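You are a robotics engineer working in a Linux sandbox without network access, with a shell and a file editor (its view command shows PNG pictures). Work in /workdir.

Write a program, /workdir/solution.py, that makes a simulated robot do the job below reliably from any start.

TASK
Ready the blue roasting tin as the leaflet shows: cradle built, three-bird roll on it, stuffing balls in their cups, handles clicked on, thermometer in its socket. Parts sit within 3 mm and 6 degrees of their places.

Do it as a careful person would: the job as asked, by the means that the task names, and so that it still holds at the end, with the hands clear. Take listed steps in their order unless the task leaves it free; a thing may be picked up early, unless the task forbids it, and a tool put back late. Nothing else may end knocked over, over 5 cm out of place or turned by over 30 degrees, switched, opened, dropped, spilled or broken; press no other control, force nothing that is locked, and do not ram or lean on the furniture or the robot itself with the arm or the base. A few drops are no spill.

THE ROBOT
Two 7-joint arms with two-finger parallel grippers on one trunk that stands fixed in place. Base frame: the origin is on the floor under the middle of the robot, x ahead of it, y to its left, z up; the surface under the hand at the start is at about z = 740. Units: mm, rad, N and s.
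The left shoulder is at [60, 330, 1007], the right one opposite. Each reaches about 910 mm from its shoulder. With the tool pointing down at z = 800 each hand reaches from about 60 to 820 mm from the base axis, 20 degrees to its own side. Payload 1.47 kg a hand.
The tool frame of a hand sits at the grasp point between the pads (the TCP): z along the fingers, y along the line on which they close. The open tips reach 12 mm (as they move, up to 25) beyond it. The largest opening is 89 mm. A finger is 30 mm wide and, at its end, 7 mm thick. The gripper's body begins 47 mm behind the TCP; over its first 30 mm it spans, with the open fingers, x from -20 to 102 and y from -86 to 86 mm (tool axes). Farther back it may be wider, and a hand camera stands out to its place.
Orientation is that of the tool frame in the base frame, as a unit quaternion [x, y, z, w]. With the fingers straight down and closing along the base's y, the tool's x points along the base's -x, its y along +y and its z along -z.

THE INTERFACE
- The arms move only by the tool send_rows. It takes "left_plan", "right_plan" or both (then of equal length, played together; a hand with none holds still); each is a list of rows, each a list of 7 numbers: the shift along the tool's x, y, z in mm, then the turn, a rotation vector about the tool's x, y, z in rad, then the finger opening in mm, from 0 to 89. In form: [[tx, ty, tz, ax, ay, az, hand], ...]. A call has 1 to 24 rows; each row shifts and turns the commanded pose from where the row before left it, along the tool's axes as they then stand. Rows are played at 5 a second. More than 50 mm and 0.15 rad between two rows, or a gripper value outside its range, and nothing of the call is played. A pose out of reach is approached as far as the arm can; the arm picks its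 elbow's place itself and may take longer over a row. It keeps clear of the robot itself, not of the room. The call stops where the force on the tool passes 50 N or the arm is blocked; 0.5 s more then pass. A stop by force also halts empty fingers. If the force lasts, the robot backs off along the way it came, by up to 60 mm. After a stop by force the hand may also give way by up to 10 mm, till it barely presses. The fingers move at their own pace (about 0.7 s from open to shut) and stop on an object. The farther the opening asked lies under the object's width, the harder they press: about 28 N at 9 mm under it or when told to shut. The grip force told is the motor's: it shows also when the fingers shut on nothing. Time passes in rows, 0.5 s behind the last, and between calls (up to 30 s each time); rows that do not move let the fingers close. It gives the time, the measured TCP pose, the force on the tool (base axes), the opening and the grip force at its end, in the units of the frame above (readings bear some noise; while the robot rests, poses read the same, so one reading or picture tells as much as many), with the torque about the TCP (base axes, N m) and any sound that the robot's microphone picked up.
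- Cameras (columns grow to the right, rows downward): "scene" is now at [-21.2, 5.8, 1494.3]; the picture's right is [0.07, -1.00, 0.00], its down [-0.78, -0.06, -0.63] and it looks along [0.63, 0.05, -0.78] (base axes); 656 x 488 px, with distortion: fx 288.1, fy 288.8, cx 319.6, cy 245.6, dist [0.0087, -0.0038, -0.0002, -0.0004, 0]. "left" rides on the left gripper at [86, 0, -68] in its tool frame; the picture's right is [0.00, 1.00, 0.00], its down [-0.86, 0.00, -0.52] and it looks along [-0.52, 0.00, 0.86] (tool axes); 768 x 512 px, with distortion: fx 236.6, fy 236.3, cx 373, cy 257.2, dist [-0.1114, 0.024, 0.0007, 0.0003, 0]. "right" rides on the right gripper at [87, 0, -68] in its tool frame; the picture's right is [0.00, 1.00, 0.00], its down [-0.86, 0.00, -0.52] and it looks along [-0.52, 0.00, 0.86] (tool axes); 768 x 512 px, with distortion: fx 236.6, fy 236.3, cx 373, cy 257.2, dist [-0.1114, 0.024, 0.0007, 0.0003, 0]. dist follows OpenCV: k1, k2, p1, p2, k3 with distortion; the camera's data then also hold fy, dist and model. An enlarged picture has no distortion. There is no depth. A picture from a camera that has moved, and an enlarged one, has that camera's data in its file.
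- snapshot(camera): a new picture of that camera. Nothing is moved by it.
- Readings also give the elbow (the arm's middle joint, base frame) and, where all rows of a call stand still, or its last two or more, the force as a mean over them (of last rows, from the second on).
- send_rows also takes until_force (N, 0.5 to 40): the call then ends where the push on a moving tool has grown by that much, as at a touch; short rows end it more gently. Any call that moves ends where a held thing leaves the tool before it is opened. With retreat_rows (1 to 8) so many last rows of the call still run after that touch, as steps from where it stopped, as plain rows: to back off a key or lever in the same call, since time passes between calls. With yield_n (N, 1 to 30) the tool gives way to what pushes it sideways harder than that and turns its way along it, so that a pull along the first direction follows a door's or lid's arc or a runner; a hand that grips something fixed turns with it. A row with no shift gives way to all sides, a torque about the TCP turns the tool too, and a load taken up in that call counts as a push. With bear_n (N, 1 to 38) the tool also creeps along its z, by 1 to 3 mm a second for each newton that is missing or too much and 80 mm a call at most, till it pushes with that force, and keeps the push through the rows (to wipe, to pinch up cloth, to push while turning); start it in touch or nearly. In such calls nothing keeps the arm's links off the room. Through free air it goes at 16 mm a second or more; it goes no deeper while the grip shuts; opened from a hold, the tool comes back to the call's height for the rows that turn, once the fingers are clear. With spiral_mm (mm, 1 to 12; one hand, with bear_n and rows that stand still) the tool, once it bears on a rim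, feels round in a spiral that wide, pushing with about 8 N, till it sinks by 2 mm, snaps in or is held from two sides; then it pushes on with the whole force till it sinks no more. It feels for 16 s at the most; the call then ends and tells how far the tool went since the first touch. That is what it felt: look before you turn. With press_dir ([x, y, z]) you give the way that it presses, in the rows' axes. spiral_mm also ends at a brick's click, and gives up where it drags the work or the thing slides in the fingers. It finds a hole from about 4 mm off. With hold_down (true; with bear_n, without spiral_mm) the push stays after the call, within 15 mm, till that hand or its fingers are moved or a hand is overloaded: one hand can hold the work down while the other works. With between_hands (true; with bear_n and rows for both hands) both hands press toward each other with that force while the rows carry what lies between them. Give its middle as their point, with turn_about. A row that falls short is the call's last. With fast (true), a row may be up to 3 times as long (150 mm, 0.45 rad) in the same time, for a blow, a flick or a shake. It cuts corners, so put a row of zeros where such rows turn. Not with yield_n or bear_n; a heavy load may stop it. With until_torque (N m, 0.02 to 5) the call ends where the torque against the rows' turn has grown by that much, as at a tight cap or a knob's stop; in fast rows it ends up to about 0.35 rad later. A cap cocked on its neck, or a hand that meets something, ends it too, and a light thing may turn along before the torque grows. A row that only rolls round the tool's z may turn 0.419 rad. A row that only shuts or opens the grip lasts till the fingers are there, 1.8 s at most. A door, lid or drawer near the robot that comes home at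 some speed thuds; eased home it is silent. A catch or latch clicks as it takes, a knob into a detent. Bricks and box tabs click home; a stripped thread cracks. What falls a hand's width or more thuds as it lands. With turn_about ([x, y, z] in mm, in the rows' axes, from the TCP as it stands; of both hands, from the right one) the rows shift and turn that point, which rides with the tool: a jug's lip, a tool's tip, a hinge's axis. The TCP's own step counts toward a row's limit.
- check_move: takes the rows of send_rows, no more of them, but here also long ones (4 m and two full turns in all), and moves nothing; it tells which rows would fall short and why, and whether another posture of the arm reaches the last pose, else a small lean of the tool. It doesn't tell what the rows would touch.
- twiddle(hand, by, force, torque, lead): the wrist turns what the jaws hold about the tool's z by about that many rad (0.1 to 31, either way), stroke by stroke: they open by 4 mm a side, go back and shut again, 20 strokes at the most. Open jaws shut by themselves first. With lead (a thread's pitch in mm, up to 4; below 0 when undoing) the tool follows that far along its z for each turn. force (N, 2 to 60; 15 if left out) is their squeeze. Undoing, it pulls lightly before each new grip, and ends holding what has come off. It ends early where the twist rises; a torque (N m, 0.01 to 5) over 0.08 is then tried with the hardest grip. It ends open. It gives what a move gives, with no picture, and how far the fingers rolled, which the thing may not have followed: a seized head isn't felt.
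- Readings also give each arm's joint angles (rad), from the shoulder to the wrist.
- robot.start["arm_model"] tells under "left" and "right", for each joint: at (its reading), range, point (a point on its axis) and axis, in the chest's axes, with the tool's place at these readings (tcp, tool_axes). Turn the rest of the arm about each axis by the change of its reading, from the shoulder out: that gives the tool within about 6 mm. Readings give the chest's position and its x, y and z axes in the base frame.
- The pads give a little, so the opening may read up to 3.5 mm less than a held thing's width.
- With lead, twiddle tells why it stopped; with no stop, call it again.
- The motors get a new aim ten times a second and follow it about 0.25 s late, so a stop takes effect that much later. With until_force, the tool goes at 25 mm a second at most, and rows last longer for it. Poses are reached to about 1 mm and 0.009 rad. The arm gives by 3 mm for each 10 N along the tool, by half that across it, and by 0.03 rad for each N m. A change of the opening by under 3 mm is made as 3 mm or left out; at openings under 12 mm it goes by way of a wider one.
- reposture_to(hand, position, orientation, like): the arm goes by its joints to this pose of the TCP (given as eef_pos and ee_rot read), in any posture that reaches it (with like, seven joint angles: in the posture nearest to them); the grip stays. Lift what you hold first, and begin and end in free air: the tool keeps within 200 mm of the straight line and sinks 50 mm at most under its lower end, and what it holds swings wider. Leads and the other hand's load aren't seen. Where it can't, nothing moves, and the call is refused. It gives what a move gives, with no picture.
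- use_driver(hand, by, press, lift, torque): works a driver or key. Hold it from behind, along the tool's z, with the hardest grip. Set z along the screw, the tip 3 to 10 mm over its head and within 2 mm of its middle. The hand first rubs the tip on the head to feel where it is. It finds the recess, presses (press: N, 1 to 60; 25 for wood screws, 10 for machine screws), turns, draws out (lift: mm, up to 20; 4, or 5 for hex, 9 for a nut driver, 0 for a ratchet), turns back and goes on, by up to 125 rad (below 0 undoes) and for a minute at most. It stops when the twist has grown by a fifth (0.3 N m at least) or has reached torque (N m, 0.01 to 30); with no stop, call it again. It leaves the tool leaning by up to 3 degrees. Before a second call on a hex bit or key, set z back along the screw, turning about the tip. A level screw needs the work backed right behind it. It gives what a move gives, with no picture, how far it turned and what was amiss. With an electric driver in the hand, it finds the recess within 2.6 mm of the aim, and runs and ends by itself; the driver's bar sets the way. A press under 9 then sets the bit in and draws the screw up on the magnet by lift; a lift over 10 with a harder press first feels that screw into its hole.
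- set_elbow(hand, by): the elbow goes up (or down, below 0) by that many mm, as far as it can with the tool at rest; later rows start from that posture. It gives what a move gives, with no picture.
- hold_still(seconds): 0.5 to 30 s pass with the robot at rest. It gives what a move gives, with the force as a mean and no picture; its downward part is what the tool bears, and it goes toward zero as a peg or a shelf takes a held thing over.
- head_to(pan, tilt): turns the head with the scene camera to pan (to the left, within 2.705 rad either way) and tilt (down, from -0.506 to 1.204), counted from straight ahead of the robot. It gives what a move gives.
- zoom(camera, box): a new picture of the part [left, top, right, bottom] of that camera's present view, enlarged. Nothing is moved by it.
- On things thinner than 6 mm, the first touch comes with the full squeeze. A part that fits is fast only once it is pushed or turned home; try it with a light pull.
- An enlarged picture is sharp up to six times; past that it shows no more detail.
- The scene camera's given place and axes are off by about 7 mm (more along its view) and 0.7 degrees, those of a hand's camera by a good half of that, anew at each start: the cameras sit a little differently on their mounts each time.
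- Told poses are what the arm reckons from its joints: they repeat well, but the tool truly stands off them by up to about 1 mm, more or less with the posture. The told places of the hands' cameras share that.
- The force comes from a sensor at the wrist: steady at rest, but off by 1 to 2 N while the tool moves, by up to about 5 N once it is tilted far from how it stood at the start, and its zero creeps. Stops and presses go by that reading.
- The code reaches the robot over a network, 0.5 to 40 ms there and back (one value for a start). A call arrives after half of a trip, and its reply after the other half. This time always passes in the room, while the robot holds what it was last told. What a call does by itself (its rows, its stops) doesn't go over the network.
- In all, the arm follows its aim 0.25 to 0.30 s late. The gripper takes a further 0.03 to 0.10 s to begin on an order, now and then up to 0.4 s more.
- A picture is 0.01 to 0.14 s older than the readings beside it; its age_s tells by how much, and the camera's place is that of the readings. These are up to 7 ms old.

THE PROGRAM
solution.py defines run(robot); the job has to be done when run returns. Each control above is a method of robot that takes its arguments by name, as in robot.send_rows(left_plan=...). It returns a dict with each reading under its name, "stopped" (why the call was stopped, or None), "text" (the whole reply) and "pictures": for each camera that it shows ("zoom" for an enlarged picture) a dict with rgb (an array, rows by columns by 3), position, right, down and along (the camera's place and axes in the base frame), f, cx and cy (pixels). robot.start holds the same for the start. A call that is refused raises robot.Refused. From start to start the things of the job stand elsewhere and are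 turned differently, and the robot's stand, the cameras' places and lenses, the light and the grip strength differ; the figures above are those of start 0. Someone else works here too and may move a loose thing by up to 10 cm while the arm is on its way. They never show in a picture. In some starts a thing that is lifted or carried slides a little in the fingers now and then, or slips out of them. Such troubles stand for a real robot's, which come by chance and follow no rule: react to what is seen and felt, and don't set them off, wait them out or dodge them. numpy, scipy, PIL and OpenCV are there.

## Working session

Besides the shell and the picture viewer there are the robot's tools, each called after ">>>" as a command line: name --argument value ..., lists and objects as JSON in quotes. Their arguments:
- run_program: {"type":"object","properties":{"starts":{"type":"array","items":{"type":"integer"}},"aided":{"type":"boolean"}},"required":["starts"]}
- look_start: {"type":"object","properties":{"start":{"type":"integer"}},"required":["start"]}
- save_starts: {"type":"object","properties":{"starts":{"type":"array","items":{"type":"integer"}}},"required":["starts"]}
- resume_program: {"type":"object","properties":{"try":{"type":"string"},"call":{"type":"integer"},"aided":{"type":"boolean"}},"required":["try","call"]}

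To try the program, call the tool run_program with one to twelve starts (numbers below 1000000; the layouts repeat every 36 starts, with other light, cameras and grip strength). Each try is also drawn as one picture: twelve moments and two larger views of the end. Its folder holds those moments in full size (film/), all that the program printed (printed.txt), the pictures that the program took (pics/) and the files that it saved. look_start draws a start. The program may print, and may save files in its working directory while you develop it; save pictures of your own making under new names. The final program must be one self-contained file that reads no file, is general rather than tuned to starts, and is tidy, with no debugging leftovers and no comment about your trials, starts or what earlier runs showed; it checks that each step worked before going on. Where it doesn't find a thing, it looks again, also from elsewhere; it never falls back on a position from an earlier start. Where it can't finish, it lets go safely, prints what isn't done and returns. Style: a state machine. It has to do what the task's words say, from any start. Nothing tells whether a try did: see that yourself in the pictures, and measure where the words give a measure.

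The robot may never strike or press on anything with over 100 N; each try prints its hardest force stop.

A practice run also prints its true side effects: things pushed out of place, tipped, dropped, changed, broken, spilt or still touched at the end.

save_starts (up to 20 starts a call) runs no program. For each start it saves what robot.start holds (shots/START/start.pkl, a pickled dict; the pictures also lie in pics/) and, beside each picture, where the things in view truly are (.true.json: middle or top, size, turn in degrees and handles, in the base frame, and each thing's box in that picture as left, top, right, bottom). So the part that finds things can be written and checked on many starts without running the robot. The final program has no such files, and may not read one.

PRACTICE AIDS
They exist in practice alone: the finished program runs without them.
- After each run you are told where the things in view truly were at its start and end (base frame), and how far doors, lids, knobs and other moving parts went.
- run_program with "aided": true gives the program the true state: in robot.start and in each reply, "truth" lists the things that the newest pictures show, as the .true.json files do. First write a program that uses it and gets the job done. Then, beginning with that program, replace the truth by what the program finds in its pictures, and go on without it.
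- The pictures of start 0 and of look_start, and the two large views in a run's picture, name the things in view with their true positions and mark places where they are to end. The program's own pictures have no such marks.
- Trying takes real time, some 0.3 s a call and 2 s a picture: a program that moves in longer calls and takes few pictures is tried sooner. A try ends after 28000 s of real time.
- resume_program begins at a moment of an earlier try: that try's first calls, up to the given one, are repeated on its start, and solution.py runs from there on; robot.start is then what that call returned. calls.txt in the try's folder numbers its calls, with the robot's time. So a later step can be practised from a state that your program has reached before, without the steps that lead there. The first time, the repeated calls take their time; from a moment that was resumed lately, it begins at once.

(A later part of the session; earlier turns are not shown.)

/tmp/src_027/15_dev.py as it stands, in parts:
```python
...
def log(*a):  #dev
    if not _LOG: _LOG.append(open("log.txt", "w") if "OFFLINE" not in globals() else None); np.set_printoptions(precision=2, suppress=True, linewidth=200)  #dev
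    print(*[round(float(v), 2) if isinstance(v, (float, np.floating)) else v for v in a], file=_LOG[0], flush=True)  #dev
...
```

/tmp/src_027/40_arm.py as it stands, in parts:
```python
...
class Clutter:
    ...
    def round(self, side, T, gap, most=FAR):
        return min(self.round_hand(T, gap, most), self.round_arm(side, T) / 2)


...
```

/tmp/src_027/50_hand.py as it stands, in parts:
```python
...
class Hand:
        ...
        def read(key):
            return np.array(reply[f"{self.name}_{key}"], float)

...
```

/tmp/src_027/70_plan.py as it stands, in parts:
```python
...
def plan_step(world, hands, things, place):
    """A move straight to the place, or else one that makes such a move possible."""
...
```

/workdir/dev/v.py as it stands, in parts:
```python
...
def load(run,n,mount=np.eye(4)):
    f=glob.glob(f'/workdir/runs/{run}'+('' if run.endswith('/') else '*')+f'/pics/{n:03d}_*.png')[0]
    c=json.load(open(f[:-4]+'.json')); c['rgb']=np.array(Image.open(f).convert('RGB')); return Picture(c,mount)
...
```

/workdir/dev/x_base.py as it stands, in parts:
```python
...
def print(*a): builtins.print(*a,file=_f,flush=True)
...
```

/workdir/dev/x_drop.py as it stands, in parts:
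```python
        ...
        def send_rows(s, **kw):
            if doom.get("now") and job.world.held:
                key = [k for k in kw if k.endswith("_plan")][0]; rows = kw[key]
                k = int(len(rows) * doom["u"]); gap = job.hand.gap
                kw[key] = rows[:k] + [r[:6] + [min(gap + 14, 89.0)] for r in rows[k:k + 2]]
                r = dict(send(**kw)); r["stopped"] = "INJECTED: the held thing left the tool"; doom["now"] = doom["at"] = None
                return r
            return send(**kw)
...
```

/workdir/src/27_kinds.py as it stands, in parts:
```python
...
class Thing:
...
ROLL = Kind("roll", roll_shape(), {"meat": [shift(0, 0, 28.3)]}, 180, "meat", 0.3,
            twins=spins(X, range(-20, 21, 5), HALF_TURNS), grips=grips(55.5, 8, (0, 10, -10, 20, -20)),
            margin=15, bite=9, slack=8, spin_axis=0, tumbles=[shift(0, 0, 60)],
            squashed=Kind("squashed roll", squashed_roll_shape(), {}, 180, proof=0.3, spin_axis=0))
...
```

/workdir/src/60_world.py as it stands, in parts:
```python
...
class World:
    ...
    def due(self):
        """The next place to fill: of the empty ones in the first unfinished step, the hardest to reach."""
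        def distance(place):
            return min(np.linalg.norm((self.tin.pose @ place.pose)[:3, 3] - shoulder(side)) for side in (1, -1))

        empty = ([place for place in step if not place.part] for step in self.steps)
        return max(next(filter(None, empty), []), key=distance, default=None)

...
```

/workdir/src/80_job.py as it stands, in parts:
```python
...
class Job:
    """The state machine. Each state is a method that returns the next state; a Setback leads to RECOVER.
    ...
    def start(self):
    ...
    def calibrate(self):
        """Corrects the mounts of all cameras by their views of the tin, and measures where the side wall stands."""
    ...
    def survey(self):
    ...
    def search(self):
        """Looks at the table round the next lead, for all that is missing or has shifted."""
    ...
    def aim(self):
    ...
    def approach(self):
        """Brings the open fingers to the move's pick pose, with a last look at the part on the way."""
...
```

```bash
cd /workdir && ls runs/030_start7 | head -20; ls runs/030_start7 | wc -l; sed -n 300,312p runs/030_start7/calls.txt | cut -c1-400; cat src/15_dev.py | cut -c1-260
```

```text
calls.txt
film
film.png
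fits.pkl
log.txt
pics
printed.txt
searches.pkl
solution.py
state000.pkl
state001.pkl
state002.pkl
state003.pkl
state004.pkl
state005.pkl
state006.pkl
state007.pkl
state008.pkl
state009.pkl
state010.pkl
158
300 491.4 s send_rows
301 491.4 s zoom
302 494.4 s send_rows
303 495.8 s send_rows
304 497.1 s send_rows
305 498.6 s send_rows
306 500.8 s send_rows
307 502.1 s send_rows
308 502.1 s zoom
309 504.0 s send_rows
310 504.0 s zoom
311 505.9 s send_rows
312 508.2 s send_rows
import pickle, time, json  #dev
_LOG = []; _FITS = []; _CALLS = [0, 0, 0]  #dev
def log(*a):  #dev
    if not _LOG: _LOG.append(open("log.txt", "w") if "OFFLINE" not in globals() else None); np.set_printoptions(precision=2, suppress=True, linewidth=200)  #dev
    print(*[round(float(v), 2) if isinstance(v, (float, np.floating)) else v for v in a], file=_LOG[0], flush=True)  #dev
def log_reply(h, r):  #dev
    _CALLS[0] += hasattr(h, 'aim')  #dev
    extra = [l for l in r["text"].split("\n") if not l.startswith(("left_", "right_", "t:", "chest", "head pan", "left joints al", "right joints al", "stopped in"))]  #dev
    e = untwist(inverse(h.aim) @ h.pose) if hasattr(h, "aim") else 0  #dev
    log("   ", h.name[0], "t", r["t"], h.pose[:3, 3], "e", e, "F", h.force, "M", h.torque, "gap", h.gap, h.squeeze, "q", "[" + " ".join("%.3f" % a for a in h.joints) + "]", (r["stopped"] or "")[:(300 if "left the" in (r["stopped"] or "") else 90)], " | ".join(
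def pv(T):  #dev
    return "(%.1f %.1f %.1f yaw %.1f z %.3f %.3f %.3f)" % (*T[:3, 3], yaw_of(T), *T[:3, 2])  #dev
STOP = [99]  #dev
def _plain(o, memo, robot):  #dev
    if id(o) in memo: return ("ref", memo[id(o)])  #dev
    if o is robot: return ("robot",)  #dev
    if type(o).__name__ == "Wrapped": return ("robot",)  #dev
    if isinstance(o, Kind): return ("kind", o.name if o.name != "rack" else [k for k, r in RACKS.items() if r.kind is o][0].name + " rack")  #dev
    if isinstance(o, (Clutter, Picture, Exception)): return ("v", None)  #dev
    if isinstance(o, np.ndarray) and o.dtype == np.uint8: return ("rgb", o.shape)  #dev
    if isinstance(o, (list, tuple)): return (type(o).__name__, [_plain(x, memo, robot) for x in o])  #dev
    if isinstance(o, dict): return ("dict", [(_plain(k, memo, robot), _plain(x, memo, robot)) for k, x in o.items()])  #dev
    if type(o).__name__ in globals() and hasattr(o, "__dict__") and not isinstance(o, Enum):  #dev
        memo[id(o)] = n = len(memo); return ("obj", type(o).__name__, n, {k: _plain(x, memo, robot) for k, x in o.__dict__.items() if k != "cached"})  #dev
    return ("v", o) if not isinstance(o, Enum) else ("state", o.name)  #dev
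def _revive(p, memo, robot):  #dev
    t = p[0]  #dev
    if t == "ref": return memo[p[1]]  #dev
    if t == "robot": return robot  #dev
    if t == "state": return State[p[1]]  #dev
    if t == "kind": return {**{k.name: k for k in globals().values() if isinstance(k, Kind)}, **{k.name + " rack": r.kind for k, r in RACKS.items()}}[p[1]]  #dev
    if t == "rgb": return np.zeros(p[1], np.uint8)  #dev
    if t in ("list", "tuple"): return {"list": list, "tuple": tuple}[t](_revive(x, memo, robot) for x in p[1])  #dev
    if t == "dict": return {_revive(k, memo, robot): _revive(x, memo, robot) for k, x in p[1]}  #dev
    if t == "obj":  #dev
        memo[p[2]] = o = object.__new__(globals()[p[1]])  #dev
        if p[1] == "World": o.cached = (None, None)  #dev
        for k, x in p[3].items(): setattr(o, k, _revive(x, memo, robot))  #dev
        return o  #dev
    return p[1]  #dev
_STATES = []; _SEARCHES = []  #dev
def checkpoint(job, state):  #dev
    if "OFFLINE" in globals(): return  #dev
    if state.name in ("CHOOSE", "SEAT", "RECOVER", "CARRY", "FINISH", "RELEASE", "INSPECT", "DONE"):  #dev
        log("checkpoint", len(_STATES), "call", _CALLS[0] + _CALLS[2]); _STATES.append((state.name, _CALLS[0] + _CALLS[2], _plain(job, {}, job.robot)))  #dev
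        pickle.dump(_STATES[-1], open("state%03d.pkl" % (len(_STATES) - 1), "wb")); pickle.dump(_FITS, open("fits.pkl", "wb"))  #dev
        if state.name == "CHOOSE" and len(job.world.placed) >= STOP[0]: Job.choose = lambda s: State.FINISH  #dev
```

```bash
cd /workdir; grep -n -i "broken" -r runs/030_start7/*.txt | head
```

```text
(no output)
```

```bash
cd /workdir && cat > dev/pinches.py <<'E'
import sys,glob,re
kind=sys.argv[1]
for pat in sys.argv[2:]:
  for d in sorted(glob.glob(f'/workdir/runs/{pat}*')):
    try: L=open(d+'/log.txt').read().split('\n')
    except: continue
    cur=None
    for i,l in enumerate(L):
        m=re.match(r'move \w+ (\w+)',l)
        if m: cur=m.group(1)
        if l.startswith('== GRASP') and cur==kind:
            out=[]
            for k in L[i+1:]:
                if k.startswith('== ') and not k.startswith('== LIFT'): break
                m=re.search(r' t ([\d.]+) .* gap ([\d.]+) ([\d.]+)',k)
                if m: out.append((float(m.group(1)),m.group(2),m.group(3)))
            out=out[1:]
            print(d.split('/')[-1],i,' '.join(f'{g}/{f}({t-out[max(j-1,0)][0]:.1f})' for j,(t,g,f) in enumerate(out)))
E
python3 dev/pinches.py roll 02 03
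```

```text
022_start0 214 70.3/0.1(0.0) 48.3/4.6(1.0) 48.1/3.7(1.8)
022_start0 308 69.9/0.1(0.0) 47.7/5.1(1.0) 47.7/4.5(1.9)
023_start3 764 70.7/0.1(0.0) 70.7/0.0(2.9) 48.9/5.8(0.9) 48.4/4.2(1.9)
023_start5 668 70.0/0.1(0.0) 48.0/5.2(1.2) 47.5/4.7(1.8)
024_start0 747 69.9/0.1(0.0) 48.1/5.2(1.1) 47.7/4.2(2.0)
024_start0 856 70.3/0.1(0.0) 48.1/4.9(1.0) 47.7/4.4(1.9)
024_start10 682 70.1/0.0(0.0) 48.0/5.9(0.9) 47.7/4.8(1.9)
024_start10 790 70.4/0.1(0.0) 48.3/5.2(0.9) 48.0/3.4(1.9)
024_start10 897 70.1/0.0(0.0) 48.0/5.0(0.9) 47.7/4.3(1.9)
024_start10 965 70.4/0.1(0.0) 48.3/5.7(1.1) 48.0/3.9(1.9)
024_start12 665 70.8/0.0(0.0) 48.0/5.0(1.0) 47.6/3.8(1.9)
024_start13 670 70.0/0.0(0.0) 48.0/5.5(1.0) 47.6/4.0(1.9)
024_start2 715 69.9/0.0(0.0) 48.1/6.1(0.9) 47.6/4.1(1.9)
024_start4 661 69.9/0.1(0.0) 69.9/0.0(3.0) 48.0/5.2(1.2) 47.6/4.0(1.8)
024_start6 783 70.0/0.0(0.0) 48.0/5.2(0.9) 47.5/4.4(2.0)
024_start7 980 70.9/0.0(0.0) 48.0/5.8(2.1) 48.0/5.0(2.0)
024_start8 669 70.8/0.1(0.0) 48.1/4.8(1.0) 47.6/4.3(2.0)
026_start11 1468 69.9/0.0(0.0) 48.1/5.2(1.0) 47.7/4.4(1.9)
026_start13 1156 70.0/0.0(0.0) 48.0/5.0(0.9) 47.6/4.6(1.9)
026_start3 1176 69.9/0.2(0.0) 48.4/6.4(0.9) 47.6/4.8(1.9)
026_start4 1134 69.9/0.0(0.0) 69.9/0.0(3.0) 48.0/4.8(1.0) 47.6/4.2(1.9)
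027_start0 821 69.9/0.1(0.0) 47.7/5.1(1.2) 48.1/4.8(0.7) 47.7/4.4(1.9)
027_start1 698 70.7/0.0(0.0) 48.8/5.4(1.5) 48.8/5.6(0.8) 48.5/4.4(1.9)
027_start11 802 69.9/0.0(0.0) 48.1/5.5(0.9) 48.1/4.7(0.8) 47.7/4.2(1.9)
027_start12 668 70.8/0.1(0.0) 48.0/5.1(1.1) 48.0/5.7(0.8) 47.6/4.0(1.8)
027_start15 725 69.9/0.0(0.0) 48.1/4.9(1.1) 48.1/4.4(0.7) 47.7/4.1(1.9)
027_start16 695 70.1/0.1(0.0) 48.4/6.0(1.0) 48.4/5.8(0.8) 48.0/4.8(1.9)
027_start16 783 70.7/0.1(0.0) 47.7/5.4(1.6) 47.7/5.0(0.7) 47.1/4.4(1.9)
027_start17 764 70.1/0.0(0.0) 48.5/6.2(0.9) 48.5/5.9(0.7) 48.0/4.8(1.9)
027_start2 722 69.9/0.1(0.0) 47.6/5.1(1.1) 47.6/4.8(0.8) 47.6/3.7(1.8)
027_start5 716 70.0/0.1(0.0) 48.0/5.3(0.9) 48.0/4.9(0.8) 47.5/4.2(1.9)
027_start6 856 70.0/0.2(0.0) 48.0/5.2(1.0) 47.5/5.0(0.8) 47.5/4.3(2.0)
027_start8 690 69.9/0.1(0.0) 48.1/5.6(1.0) 48.1/5.3(0.8) 47.6/4.3(1.9)
027_start9 705 69.9/0.1(0.0) 48.1/4.9(1.2) 48.1/4.4(0.7) 47.6/4.2(1.9)
030_start10 1355 70.7/0.0(0.0) 48.0/6.2(0.9) 48.0/5.1(0.7) 47.7/4.6(1.9)
030_start12 810 70.0/0.1(0.0) 48.0/4.9(0.9) 48.0/5.1(0.7) 47.6/4.3(1.9)
030_start13 783 70.8/0.0(0.0) 48.0/4.7(1.0) 48.0/4.5(0.7) 47.6/4.0(1.9)
030_start14 1103 70.8/0.0(0.0) 47.7/5.2(1.2) 48.0/5.4(0.8) 47.7/4.1(1.9)
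030_start15 848 69.9/0.1(0.0) 48.1/5.0(1.2) 48.1/4.6(0.7) 47.7/4.2(1.8)
030_start3 757 69.9/0.0(0.0) 48.4/6.0(0.9) 48.4/6.2(0.8) 48.1/4.9(1.8)
030_start4 809 69.9/0.0(0.0) 69.9/0.0(2.9) 48.0/4.6(1.2) 48.0/4.6(0.7) 47.6/3.9(1.9)
030_start7 758 70.5/0.0(0.0) 47.2/7.0(1.0) 48.0/5.2(1.3) 48.0/5.3(1.9)
030_start7 859 70.5/0.0(0.0) 42.8/14.1(1.4) 54.3/0.1(1.3) 58.8/1.7(1.5) 42.4/0.0(2.2) 46.8/3.3(1.3) 46.4/2.3(1.9)
030_start8 782 69.9/0.1(0.0) 48.1/5.6(0.9) 48.1/5.0(0.8) 47.6/4.0(2.0)
030_start9 902 70.8/0.1(0.0) 48.1/5.6(1.2) 48.1/4.9(0.8) 47.6/3.7(1.9)
```

```bash
cd /workdir && python3 dev/pinches.py ball 027 028 029 030 | awk '{ if (NF>6) print }' | head -50; python3 dev/pinches.py ball 027 028 029 030 | wc -l;  python3 dev/pinches.py ball 030 | head -30
```

```text
027_start0 977 41.6/0.1(0.0) 29.6/2.4(1.0) 29.6/1.7(0.7) 31.9/0.0(0.8) 29.2/3.9(0.9) 29.2/4.0(0.8) 29.2/4.1(1.8)
027_start0 1121 41.6/0.1(0.0) 27.9/23.1(0.9) 28.8/1.4(0.7) 31.3/0.0(0.7) 28.3/2.2(1.0) 28.3/2.1(0.7) 31.3/0.1(0.8) 28.3/4.1(0.9) 28.3/4.0(0.8) 28.3/3.4(1.7)
027_start1 1248 42.3/0.0(0.0) 29.2/2.0(0.9) 29.2/1.6(0.8) 32.0/0.0(1.3) 29.2/3.6(1.0) 29.2/3.7(0.8) 29.2/3.8(1.7)
027_start1 1838 43.5/0.2(0.0) 43.5/0.1(2.8) 30.4/3.2(0.9) 30.4/2.3(0.8) 32.8/0.0(1.3) 29.9/6.2(1.0) 29.9/5.5(0.8) 29.9/5.5(1.7)
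027_start12 1158 41.6/0.0(0.0) 29.6/2.4(0.9) 29.6/2.1(0.8) 32.4/0.0(1.2) 29.6/4.7(0.9) 29.6/4.2(0.8) 29.6/4.3(1.7)
027_start12 1433 41.6/0.0(0.0) 29.6/2.3(1.0) 29.6/1.8(0.7) 32.4/0.2(1.2) 29.6/3.6(1.0) 29.6/4.3(0.7) 29.6/4.4(1.8)
027_start15 1078 42.0/0.1(0.0) 29.2/2.6(0.9) 29.2/1.9(0.8) 31.9/0.1(1.2) 29.2/4.3(1.1) 29.2/4.1(0.8) 29.2/4.1(1.7)
027_start15 1155 41.6/0.0(0.0) 41.6/0.0(2.8) 30.9/3.5(0.9) 30.9/3.5(0.7) 30.9/3.6(1.7)
027_start17 847 41.5/0.0(0.0) 41.5/0.1(2.8) 29.5/9.5(1.0) 29.5/3.2(0.8) 29.5/2.1(1.8)
027_start2 1192 42.4/0.1(0.0) 29.6/2.4(0.9) 29.6/2.2(0.8) 32.5/0.0(0.7) 29.1/4.3(0.9) 29.1/3.9(0.7) 29.1/3.9(1.8)
027_start5 796 41.5/0.0(0.0) 28.5/20.3(1.6) 30.0/2.0(0.7) 32.5/0.1(1.3) 29.5/3.8(1.0) 29.5/4.2(0.7) 29.5/3.7(1.8)
027_start5 922 42.5/0.0(0.0) 30.0/3.0(0.9) 30.5/2.3(0.8) 32.5/0.1(0.7) 29.5/6.4(1.0) 29.5/6.5(0.7) 29.5/6.3(1.8)
027_start5 1133 42.5/0.1(0.0) 42.5/0.1(1.7) 42.5/0.1(1.8) 42.5/0.0(2.8) 30.8/4.1(0.9) 30.8/4.6(0.8) 30.8/4.5(1.8)
027_start5 1346 42.0/0.1(0.0) 30.0/2.6(1.0) 30.0/2.3(0.7) 32.5/0.1(1.4) 29.5/3.9(0.9) 29.5/4.0(0.8) 29.5/4.0(1.7)
027_start6 2150 43.6/0.0(0.0) 43.6/0.0(2.8) 29.5/2.3(1.0) 29.5/2.2(0.8) 32.4/0.1(1.3) 29.2/3.7(1.0) 29.2/3.4(0.8) 29.2/3.6(1.8)
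027_start8 835 42.1/0.0(0.0) 42.1/0.2(2.9) 29.9/2.5(1.0) 29.9/3.4(0.8) 29.9/3.1(1.8)
027_start8 1106 42.1/0.2(0.0) 42.1/0.0(2.8) 30.4/3.8(1.0) 30.4/4.0(0.8) 30.4/4.7(1.8)
030_start10 1657 41.6/0.0(0.0) 41.6/0.1(2.8) 30.7/2.8(0.9) 30.7/3.2(0.8) 30.7/2.9(1.7)
030_start13 866 42.4/0.0(0.0) 42.4/0.0(2.8) 30.8/4.5(0.9) 30.8/4.3(0.8) 30.8/4.5(1.7)
030_start13 929 42.0/0.1(0.0) 42.0/0.0(1.7) 42.0/0.1(2.8) 30.4/4.8(1.4) 30.4/4.5(0.7) 30.4/5.0(1.8)
030_start13 1000 41.6/0.0(0.0) 41.6/0.1(2.8) 30.4/5.8(0.9) 30.4/5.7(0.7) 30.4/6.3(1.8)
030_start14 1181 41.7/0.1(0.0) 41.7/0.0(2.8) 30.3/10.5(1.0) 30.9/6.4(0.8) 30.9/5.9(1.7)
030_start14 1565 42.3/0.0(0.0) 42.3/0.1(2.8) 30.3/7.7(1.0) 30.3/6.3(0.8) 30.3/6.2(1.7)
030_start15 1123 41.6/0.1(0.0) 30.4/2.7(1.0) 30.4/2.3(0.7) 32.8/0.1(1.3) 30.0/3.8(0.9) 30.0/4.2(0.7) 30.0/3.5(1.8)
030_start15 1204 41.6/0.0(0.0) 41.6/0.0(2.8) 30.9/3.6(1.4) 30.9/3.7(0.7) 30.9/3.4(1.7)
030_start3 1266 41.6/0.0(0.0) 41.6/0.0(2.8) 30.7/4.1(0.9) 30.7/3.7(0.8) 30.7/3.1(1.7)
030_start4 1373 42.0/0.1(0.0) 42.0/0.1(2.6) 42.0/0.1(1.8) 42.0/0.1(2.7) 30.0/3.9(1.0) 30.0/3.2(0.8) 30.0/2.8(1.7)
030_start4 1450 42.4/0.0(0.0) 42.4/0.2(2.7) 30.8/3.4(1.0) 30.8/3.4(0.7) 30.8/3.5(1.8)
030_start8 1000 42.1/0.1(0.0) 42.1/0.0(2.8) 30.8/5.6(1.0) 30.8/5.6(0.8) 30.8/5.7(1.8)
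030_start8 1220 42.1/0.1(0.0) 42.1/0.1(1.8) 42.1/0.0(2.8) 30.4/4.5(1.0) 30.4/4.6(0.8) 30.4/4.3(1.8)
186
030_start10 1438 41.6/0.1(0.0) 30.7/3.8(0.9) 30.7/3.2(0.8) 30.7/3.7(1.7)
030_start10 1511 41.9/0.0(0.0) 30.7/5.5(0.9) 30.7/5.2(0.8) 30.7/5.1(1.7)
030_start10 1588 41.9/0.1(0.0) 30.7/5.1(0.9) 30.7/5.0(0.7) 30.7/5.0(1.8)
030_start10 1657 41.6/0.0(0.0) 41.6/0.1(2.8) 30.7/2.8(0.9) 30.7/3.2(0.8) 30.7/2.9(1.7)
030_start10 1726 41.9/0.1(0.0) 30.4/5.3(1.0) 30.4/4.8(0.7) 30.4/5.8(1.7)
030_start10 1801 41.9/0.1(0.0) 30.4/4.3(1.3) 30.4/4.6(0.8) 30.4/3.7(1.7)
030_start10 1874 42.4/0.0(0.0) 30.1/2.6(1.0) 30.1/2.7(0.7) 30.1/2.5(1.7)
030_start10 1949 42.4/0.1(0.0) 29.6/2.0(0.9) 29.6/2.4(0.7) 29.6/2.9(1.8)
030_start12 893 41.6/0.0(0.0) 30.4/3.4(0.9) 30.4/3.6(0.7) 30.4/3.2(1.8)
030_start12 952 41.6/0.0(0.0) 29.6/2.1(1.5) 29.6/3.4(0.7) 29.6/3.0(1.8)
030_start12 1021 42.0/0.1(0.0) 30.4/4.3(1.0) 30.4/3.9(0.7) 30.4/4.3(1.7)
030_start12 1084 42.0/0.0(0.0) 30.4/4.1(0.9) 30.4/3.6(0.8) 30.4/3.8(1.7)
030_start12 1159 41.6/0.2(0.0) 30.4/3.1(1.0) 30.4/3.3(0.7) 30.4/2.4(1.7)
030_start12 1228 41.6/0.0(0.0) 30.8/3.8(0.9) 30.8/3.8(0.8) 30.8/3.8(1.7)
030_start12 1295 42.0/0.0(0.0) 30.4/4.0(1.0) 30.4/3.6(0.7) 30.4/4.3(1.7)
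030_start12 1362 41.6/0.0(0.0) 30.4/3.2(0.9) 30.4/3.4(0.7) 30.4/2.8(1.8)
030_start13 866 42.4/0.0(0.0) 42.4/0.0(2.8) 30.8/4.5(0.9) 30.8/4.3(0.8) 30.8/4.5(1.7)
030_start13 929 42.0/0.1(0.0) 42.0/0.0(1.7) 42.0/0.1(2.8) 30.4/4.8(1.4) 30.4/4.5(0.7) 30.4/5.0(1.8)
030_start13 1000 41.6/0.0(0.0) 41.6/0.1(2.8) 30.4/5.8(0.9) 30.4/5.7(0.7) 30.4/6.3(1.8)
030_start13 1073 42.0/0.2(0.0) 29.5/3.6(0.9) 29.5/3.7(0.7) 29.5/3.3(1.8)
030_start13 1139 42.0/0.0(0.0) 29.5/3.1(1.0) 29.5/3.0(0.7) 29.5/2.8(1.7)
030_start13 1211 42.4/0.1(0.0) 29.5/2.7(0.9) 29.5/3.0(0.7) 29.5/3.1(1.8)
030_start13 1257 42.4/0.0(0.0) 29.5/3.2(0.9) 29.5/2.6(0.8) 29.5/2.7(1.7)
030_start13 1324 42.4/0.1(0.0) 30.8/4.2(0.9) 30.8/4.3(0.8) 30.8/4.7(1.7)
030_start13 1393 41.6/0.1(0.0) 30.4/3.9(1.0) 30.4/2.9(0.7) 30.4/3.4(1.8)
030_start13 1452 41.6/0.0(0.0) 30.8/0.1(1.7) 30.0/3.2(0.5) 30.0/2.6(1.8)
030_start13 1519 42.4/0.0(0.0) 30.8/4.9(0.9) 30.8/5.5(0.8) 30.8/4.5(1.7)
030_start13 1626 42.0/0.0(0.0) 29.5/3.5(1.0) 29.5/2.9(0.7) 29.5/2.9(1.7)
030_start13 2137 41.2/0.0(0.0) 30.4/3.7(0.9) 30.4/4.0(0.8) 30.4/3.9(1.7)
030_start14 1181 41.7/0.1(0.0) 41.7/0.0(2.8) 30.3/10.5(1.0) 30.9/6.4(0.8) 30.9/5.9(1.7)
```

```bash
cd /workdir && cp solution.py /tmp/solution_030.py && cat > solution.py <<'E'
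import numpy as np, pickle
def run(robot):
    out=[]
    def rows(*gs):
        r=robot.send_rows(left_plan=[[0,0,0,0,0,0,g] for g in gs])
        return (r['t'],r['left_finger_gap'],r['left_gripper_force'])
    r=robot.check_move(left_plan=[[0,0,0,0,0,0,80]]); print(list(r.keys()))
    for k in range(40):
        out.append(('A',[rows(70.5),rows(46.5),rows(46.5),rows(46.5)]))
        out.append(('B',[rows(70.5),rows(58.5),rows(55.5,52.5,49.5,46.5),rows(46.5),rows(46.5)]))
        out.append(('C',[rows(70.5),rows(58.5),rows(55.5),rows(52.5),rows(49.5),rows(46.5),rows(46.5)]))
    pickle.dump(out,open('grip.pkl','wb'))
E
```

```text
(no output)
```

>>> run_program --starts '[7,0]'

```text
start 7: the program ran to its end; ended at 642 s after 641 calls; force stops 0; side effects: none; picture: runs/031_start7/film.png
truly, at the start (base frame, mm): blue roasting tin middle [546.0, 175.0, 758.0], turned -2.0 degrees; cradle frame middle [548.0, 472.0, 791.0], turned -91.0 degrees; cradle frame middle [547.0, 424.0, 791.0], turned -91.0 degrees; cradle rod middle [655.0, 512.0, 759.0], turned -90.0 degrees; cradle rod middle [687.0, 512.0, 759.0], turned -90.0 degrees; cradle rod middle [719.0, 512.0, 759.0], turned -90.0 degrees; cradle rod middle [751.0, 512.0, 759.0], turned -90.0 degrees; cradle rod middle [783.0, 512.0, 759.0], turned -90.0 degrees; three-bird roll middle [679.0, -90.0, 772.0], turned -90.0 degrees; stuffing ball middle [776.0, 34.0, 755.0], turned -5.0 degrees; stuffing ball middle [594.0, -65.0, 759.0], turned 101.0 degrees; stuffing ball middle [384.0, -97.0, 755.0], turned -47.0 degrees; stuffing ball middle [345.0, -158.0, 755.0], turned -84.0 degrees; stuffing ball middle [787.0, -64.0, 755.0], turned -175.0 degrees; stuffing ball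 middle [825.0, -150.0, 755.0], turned -67.0 degrees; stuffing ball middle [437.0, -36.0, 755.0], turned -128.0 degrees
truly, at the end (base frame, mm): blue roasting tin middle [546.0, 175.0, 758.0], turned -2.0 degrees; cradle frame middle [548.0, 472.0, 791.0], turned -91.0 degrees; cradle frame middle [547.0, 424.0, 791.0], turned -91.0 degrees; cradle rod middle [655.0, 512.0, 759.0], turned -90.0 degrees; cradle rod middle [687.0, 512.0, 759.0], turned -90.0 degrees; cradle rod middle [719.0, 512.0, 759.0], turned -90.0 degrees; cradle rod middle [751.0, 512.0, 759.0], turned -90.0 degrees; cradle rod middle [783.0, 512.0, 759.0], turned -90.0 degrees; three-bird roll middle [679.0, -90.0, 772.0], turned -90.0 degrees; stuffing ball middle [776.0, 34.0, 755.0], turned -5.0 degrees; stuffing ball middle [594.0, -65.0, 759.0], turned 101.0 degrees; stuffing ball middle [384.0, -97.0, 755.0], turned -47.0 degrees; stuffing ball middle [345.0, -158.0, 755.0], turned -84.0 degrees; stuffing ball middle [787.0, -64.0, 755.0], turned -175.0 degrees; stuffing ball middle [825.0, -150.0, 755.0], turned -67.0 degrees; stuffing ball middle [437.0, -36.0, 755.0], turned -128.0 degrees
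['stopped', 'text', 'every row is in reach', 'pictures']

start 0: the program ran to its end; ended at 616 s after 641 calls; force stops 0; side effects: none; picture: runs/031_start0/film.png
truly, at the start (base frame, mm): blue roasting tin middle [665.0, 60.0, 758.0], turned -90.0 degrees; cradle frame middle [574.0, 318.0, 791.0], turned -95.0 degrees; cradle frame middle [570.0, 270.0, 791.0], turned -95.0 degrees; cradle rod middle [710.0, 375.0, 759.0], turned -95.0 degrees; cradle rod middle [742.0, 372.0, 759.0], turned -95.0 degrees; cradle rod middle [774.0, 370.0, 759.0], turned -95.0 degrees; cradle rod middle [805.0, 367.0, 759.0], turned -95.0 degrees; cradle rod middle [837.0, 365.0, 759.0], turned -95.0 degrees; three-bird roll middle [734.0, -254.0, 772.0], turned -90.0 degrees; stuffing ball middle [621.0, -170.0, 759.0], turned 67.0 degrees; stuffing ball middle [471.0, -71.0, 755.0], turned -67.0 degrees; stuffing ball middle [434.0, -275.0, 755.0], turned 153.0 degrees; stuffing ball middle [603.0, -287.0, 759.0], turned -13.0 degrees; stuffing ball middle [508.0, -317.0, 755.0], turned 102.0 degrees; stuffing ball middle [846.0, -225.0, 755.0], turned -126.0 degrees; stuffing ball middle [453.0, -191.0, 755.0], turned -87.0 degrees
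truly, at the end (base frame, mm): blue roasting tin middle [665.0, 60.0, 758.0], turned -90.0 degrees; cradle frame middle [574.0, 318.0, 791.0], turned -95.0 degrees; cradle frame middle [570.0, 270.0, 791.0], turned -95.0 degrees; cradle rod middle [710.0, 375.0, 759.0], turned -95.0 degrees; cradle rod middle [742.0, 372.0, 759.0], turned -95.0 degrees; cradle rod middle [774.0, 370.0, 759.0], turned -95.0 degrees; cradle rod middle [805.0, 367.0, 759.0], turned -95.0 degrees; cradle rod middle [837.0, 365.0, 759.0], turned -95.0 degrees; three-bird roll middle [734.0, -254.0, 772.0], turned -90.0 degrees; stuffing ball middle [621.0, -170.0, 759.0], turned 67.0 degrees; stuffing ball middle [471.0, -71.0, 755.0], turned -67.0 degrees; stuffing ball middle [434.0, -275.0, 755.0], turned 153.0 degrees; stuffing ball middle [603.0, -287.0, 759.0], turned -13.0 degrees; stuffing ball middle [508.0, -317.0, 755.0], turned 102.0 degrees; stuffing ball middle [846.0, -225.0, 755.0], turned -126.0 degrees; stuffing ball middle [453.0, -191.0, 755.0], turned -87.0 degrees
['stopped', 'text', 'every row is in reach', 'pictures']
```

```bash
cd /workdir && python3 -c "
import pickle,numpy as np
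for s in (7,0):
    o=pickle.load(open(f'runs/031_start{s}/grip.pkl','rb'))
    for m in 'ABC':
        a=np.array([x for k,x in o if k==m])
        print(s,m,'gap mean',a[:,:,1].mean(0).round(1),'min',a[:,:,1].min(0),'max',a[:,:,1].max(0))
        print('   dt mean',np.diff(a[:,:,0],axis=1).mean(0).round(2),'max',np.diff(a[:,:,0],axis=1).max(0).round(2))
        for x in a:
            t={'A':[70.5,46.5,46.5,46.5],'B':[70.5,58.5,46.5,46.5,46.5],'C':[70.5,58.5,55.5,52.5,49.5,46.5,46.5]}[m]
            if np.abs(x[:,1]-t).max()>1.6: print('      ',x[:,1],np.diff(x[:,0]).round(1))
"
```

```text
7 A gap mean [70.5 46.4 46.4 46.4] min [69.9 46.  46.  46. ] max [70.9 46.8 46.8 46.8]
   dt mean [1.05 0.76 0.79] max [1.4 0.8 0.8]
7 B gap mean [70.5 58.4 46.4 46.4 46.4] min [69.9 58.  46.  46.  46. ] max [70.9 58.8 46.8 46.8 46.8]
   dt mean [0.97 1.38 0.79 0.75] max [1.4 1.6 0.8 0.8]
7 C gap mean [70.5 58.4 55.4 52.4 49.3 46.3 46.3] min [69.9 58.  54.9 52.  48.8 46.  46. ] max [70.9 58.8 56.  52.8 50.1 46.8 46.8]
   dt mean [0.98 1.14 1.25 1.1  1.12 0.77] max [1.  1.4 1.4 1.4 1.4 0.8]
0 A gap mean [70.2 46.3 46.3 46.3] min [69.9 46.  46.  46. ] max [70.8 46.8 46.8 46.8]
   dt mean [1.05 0.75 0.75] max [1.3 0.8 0.8]
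0 B gap mean [70.2 58.3 46.3 46.3 46.3] min [69.9 58.  46.  46.  46. ] max [70.8 58.8 46.8 46.8 46.8]
   dt mean [0.94 1.37 0.74 0.76] max [1.  1.8 0.8 0.8]
0 C gap mean [70.2 58.3 55.3 52.4 49.3 46.3 46.3] min [69.9 58.  55.2 52.1 49.1 46.  46. ] max [70.8 58.8 55.6 52.7 49.6 46.8 46.8]
   dt mean [0.96 1.07 1.07 1.05 1.09 0.74] max [1.  1.3 1.3 1.3 1.3 0.8]
```

```bash
cd /workdir && cat build.py && cat > dev/x_pinch.py <<'E'
def run(robot):
    job = Job(robot)
    job.start(); job.calibrate(); job.survey()
    world = job.world
    for step in world.steps[:4]:
        for place in step: place.part = Thing(place.kind, world.tin.pose @ place.pose)
    job.move = plan_step(world, job.hands, [t for t in world.loose if t.kind is ROLL], world.due())
    job.aim(); job.approach()
    hand, out = job.hand, []
    def rows(*gs, **kw):
        r = robot.send_rows(**{hand.name + "_plan": [[0, 0, 0, 0, 0, 0, g] for g in gs]}, **kw)
        return (r['t'], r[hand.name + '_finger_gap'], r[hand.name + '_gripper_force'])
    for k in range(50):
        out.append(('A', [rows(70.5), rows(46.5), rows(46.5), rows(46.5)]))
        out.append(('B', [rows(70.5), rows(58.5), rows(55.5, 52.5, 49.5, 46.5), rows(46.5), rows(46.5)]))
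        out.append(('C', [rows(70.5), rows(58.5), rows(55.5), rows(52.5), rows(49.5), rows(46.5), rows(46.5)]))
        pickle.dump(out, open('grip.pkl', 'wb'))
    rows(70.5)
E
python3 build.py dev/x_pinch.py && tail -5 solution.py
```

```text
import glob,sys
final='final' in sys.argv
extra=[a for a in sys.argv[1:] if a.endswith('.py')]
files=sorted(glob.glob('/workdir/src/*.py'))
text=''.join(open(f).read() for f in files)
if final: text=''.join(l for l in text.splitlines(True) if not l.rstrip().endswith('#dev')).rstrip()+'\n'
text+=''.join('\n\n'+open(f).read() for f in extra)
compile(text,'solution.py','exec')
open('/workdir/solution.py','w').write(text); print(len(text.splitlines()),'lines')
2386 lines
        out.append(('A', [rows(70.5), rows(46.5), rows(46.5), rows(46.5)]))
        out.append(('B', [rows(70.5), rows(58.5), rows(55.5, 52.5, 49.5, 46.5), rows(46.5), rows(46.5)]))
        out.append(('C', [rows(70.5), rows(58.5), rows(55.5), rows(52.5), rows(49.5), rows(46.5), rows(46.5)]))
        pickle.dump(out, open('grip.pkl', 'wb'))
    rows(70.5)
```

>>> run_program --starts '[7,0,3]'

```text
start 7: the program ran to its end; ended at 974 s after 856 calls; force stops 0; side effects: roast roll broken; picture: runs/032_start7/film.png
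truly, at the start (base frame, mm): blue roasting tin middle [546.0, 175.0, 758.0], turned -2.0 degrees; cradle frame middle [548.0, 472.0, 791.0], turned -91.0 degrees; cradle frame middle [547.0, 424.0, 791.0], turned -91.0 degrees; cradle rod middle [655.0, 512.0, 759.0], turned -90.0 degrees; cradle rod middle [687.0, 512.0, 759.0], turned -90.0 degrees; cradle rod middle [719.0, 512.0, 759.0], turned -90.0 degrees; cradle rod middle [751.0, 512.0, 759.0], turned -90.0 degrees; cradle rod middle [783.0, 512.0, 759.0], turned -90.0 degrees; three-bird roll middle [679.0, -90.0, 772.0], turned -90.0 degrees; stuffing ball middle [776.0, 34.0, 755.0], turned -5.0 degrees; stuffing ball middle [594.0, -65.0, 759.0], turned 101.0 degrees; stuffing ball middle [384.0, -97.0, 755.0], turned -47.0 degrees; stuffing ball middle [345.0, -158.0, 755.0], turned -84.0 degrees; stuffing ball middle [787.0, -64.0, 755.0], turned -175.0 degrees; stuffing ball middle [825.0, -150.0, 755.0], turned -67.0 degrees; stuffing ball middle [437.0, -36.0, 755.0], turned -128.0 degrees
truly, at the end (base frame, mm): blue roasting tin middle [546.0, 175.0, 758.0], turned -2.0 degrees; cradle frame middle [548.0, 472.0, 791.0], turned -91.0 degrees; cradle frame middle [547.0, 424.0, 791.0], turned -91.0 degrees; cradle rod middle [655.0, 512.0, 759.0], turned -90.0 degrees; cradle rod middle [687.0, 512.0, 759.0], turned -90.0 degrees; cradle rod middle [719.0, 512.0, 759.0], turned -90.0 degrees; cradle rod middle [751.0, 512.0, 759.0], turned -90.0 degrees; cradle rod middle [783.0, 512.0, 759.0], turned -90.0 degrees; three-bird roll middle [684.0, -82.0, 772.0], turned -92.0 degrees; stuffing ball middle [776.0, 34.0, 755.0], turned -5.0 degrees; stuffing ball middle [624.0, -36.0,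 759.0], turned 144.0 degrees; stuffing ball middle [384.0, -97.0, 755.0], turned -47.0 degrees; stuffing ball middle [345.0, -158.0, 755.0], turned -84.0 degrees; stuffing ball middle [787.0, -64.0, 755.0], turned -175.0 degrees; stuffing ball middle [825.0, -150.0, 755.0], turned -67.0 degrees; stuffing ball middle [437.0, -36.0, 755.0], turned -128.0 degrees

start 0: the program ran to its end; ended at 866 s after 856 calls; force stops 0; side effects: none; picture: runs/032_start0/film.png
truly, at the start (base frame, mm): blue roasting tin middle [665.0, 60.0, 758.0], turned -90.0 degrees; cradle frame middle [574.0, 318.0, 791.0], turned -95.0 degrees; cradle frame middle [570.0, 270.0, 791.0], turned -95.0 degrees; cradle rod middle [710.0, 375.0, 759.0], turned -95.0 degrees; cradle rod middle [742.0, 372.0, 759.0], turned -95.0 degrees; cradle rod middle [774.0, 370.0, 759.0], turned -95.0 degrees; cradle rod middle [805.0, 367.0, 759.0], turned -95.0 degrees; cradle rod middle [837.0, 365.0, 759.0], turned -95.0 degrees; three-bird roll middle [734.0, -254.0, 772.0], turned -90.0 degrees; stuffing ball middle [621.0, -170.0, 759.0], turned 67.0 degrees; stuffing ball middle [471.0, -71.0, 755.0], turned -67.0 degrees; stuffing ball middle [434.0, -275.0, 755.0], turned 153.0 degrees; stuffing ball middle [603.0, -287.0, 759.0], turned -13.0 degrees; stuffing ball middle [508.0, -317.0, 755.0], turned 102.0 degrees; stuffing ball middle [846.0, -225.0, 755.0], turned -126.0 degrees; stuffing ball middle [453.0, -191.0, 755.0], turned -87.0 degrees
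truly, at the end (base frame, mm): blue roasting tin middle [665.0, 60.0, 758.0], turned -90.0 degrees; cradle frame middle [574.0, 318.0, 791.0], turned -95.0 degrees; cradle frame middle [570.0, 270.0, 791.0], turned -95.0 degrees; cradle rod middle [710.0, 375.0, 759.0], turned -95.0 degrees; cradle rod middle [742.0, 372.0, 759.0], turned -95.0 degrees; cradle rod middle [774.0, 370.0, 759.0], turned -95.0 degrees; cradle rod middle [805.0, 367.0, 759.0], turned -95.0 degrees; cradle rod middle [837.0, 365.0, 759.0], turned -95.0 degrees; three-bird roll middle [736.0, -255.0, 772.0], turned -90.0 degrees; stuffing ball middle [621.0, -170.0, 759.0], turned 67.0 degrees; stuffing ball middle [471.0, -71.0, 755.0], turned -67.0 degrees; stuffing ball middle [434.0, -275.0, 755.0], turned 153.0 degrees; stuffing ball middle [603.0, -287.0, 759.0], turned -13.0 degrees; stuffing ball middle [508.0, -317.0, 755.0], turned 102.0 degrees; stuffing ball middle [846.0, -225.0, 755.0], turned -126.0 degrees; stuffing ball middle [453.0, -191.0, 755.0], turned -87.0 degrees

start 3: the program ran to its end; ended at 851 s after 856 calls; force stops 0; side effects: none; picture: runs/032_start3/film.png
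truly, at the start (base frame, mm): blue roasting tin middle [519.0, 159.0, 758.0], turned 1.0 degrees; cradle frame middle [422.0, 404.0, 791.0], turned -70.0 degrees; cradle frame middle [438.0, 359.0, 791.0], turned -70.0 degrees; cradle rod middle [595.0, 500.0, 759.0], turned -95.0 degrees; cradle rod middle [627.0, 498.0, 759.0], turned -95.0 degrees; cradle rod middle [659.0, 495.0, 759.0], turned -95.0 degrees; cradle rod middle [691.0, 492.0, 759.0], turned -95.0 degrees; cradle rod middle [723.0, 490.0, 759.0], turned -95.0 degrees; three-bird roll middle [629.0, -140.0, 772.0], turned -90.0 degrees; stuffing ball middle [715.0, -37.0, 755.0], turned 151.0 degrees; stuffing ball middle [504.0, -198.0, 759.0], turned -146.0 degrees; stuffing ball middle [366.0, -83.0, 755.0], turned 26.0 degrees; stuffing ball middle [429.0, -112.0, 755.0], turned -11.0 degrees; stuffing ball middle [618.0, 12.0, 755.0], turned 107.0 degrees; stuffing ball middle [373.0, -9.0, 755.0], turned -86.0 degrees; stuffing ball middle [792.0, -113.0, 755.0], turned -23.0 degrees
truly, at the end (base frame, mm): blue roasting tin middle [519.0, 159.0, 758.0], turned 1.0 degrees; cradle frame middle [422.0, 404.0, 791.0], turned -70.0 degrees; cradle frame middle [438.0, 359.0, 791.0], turned -70.0 degrees; cradle rod middle [595.0, 500.0, 759.0], turned -95.0 degrees; cradle rod middle [627.0, 498.0, 759.0], turned -95.0 degrees; cradle rod middle [659.0, 495.0, 759.0], turned -95.0 degrees; cradle rod middle [691.0, 492.0, 759.0], turned -95.0 degrees; cradle rod middle [723.0, 490.0, 759.0], turned -95.0 degrees; three-bird roll middle [629.0, -134.0, 772.0], turned -89.0 degrees; stuffing ball middle [715.0, -37.0, 755.0], turned 151.0 degrees; stuffing ball middle [504.0, -198.0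, 759.0], turned -146.0 degrees; stuffing ball middle [366.0, -83.0, 755.0], turned 26.0 degrees; stuffing ball middle [429.0, -112.0, 755.0], turned -11.0 degrees; stuffing ball middle [618.0, 12.0, 755.0], turned 107.0 degrees; stuffing ball middle [373.0, -9.0, 755.0], turned -86.0 degrees; stuffing ball middle [792.0, -113.0, 755.0], turned -23.0 degrees
```

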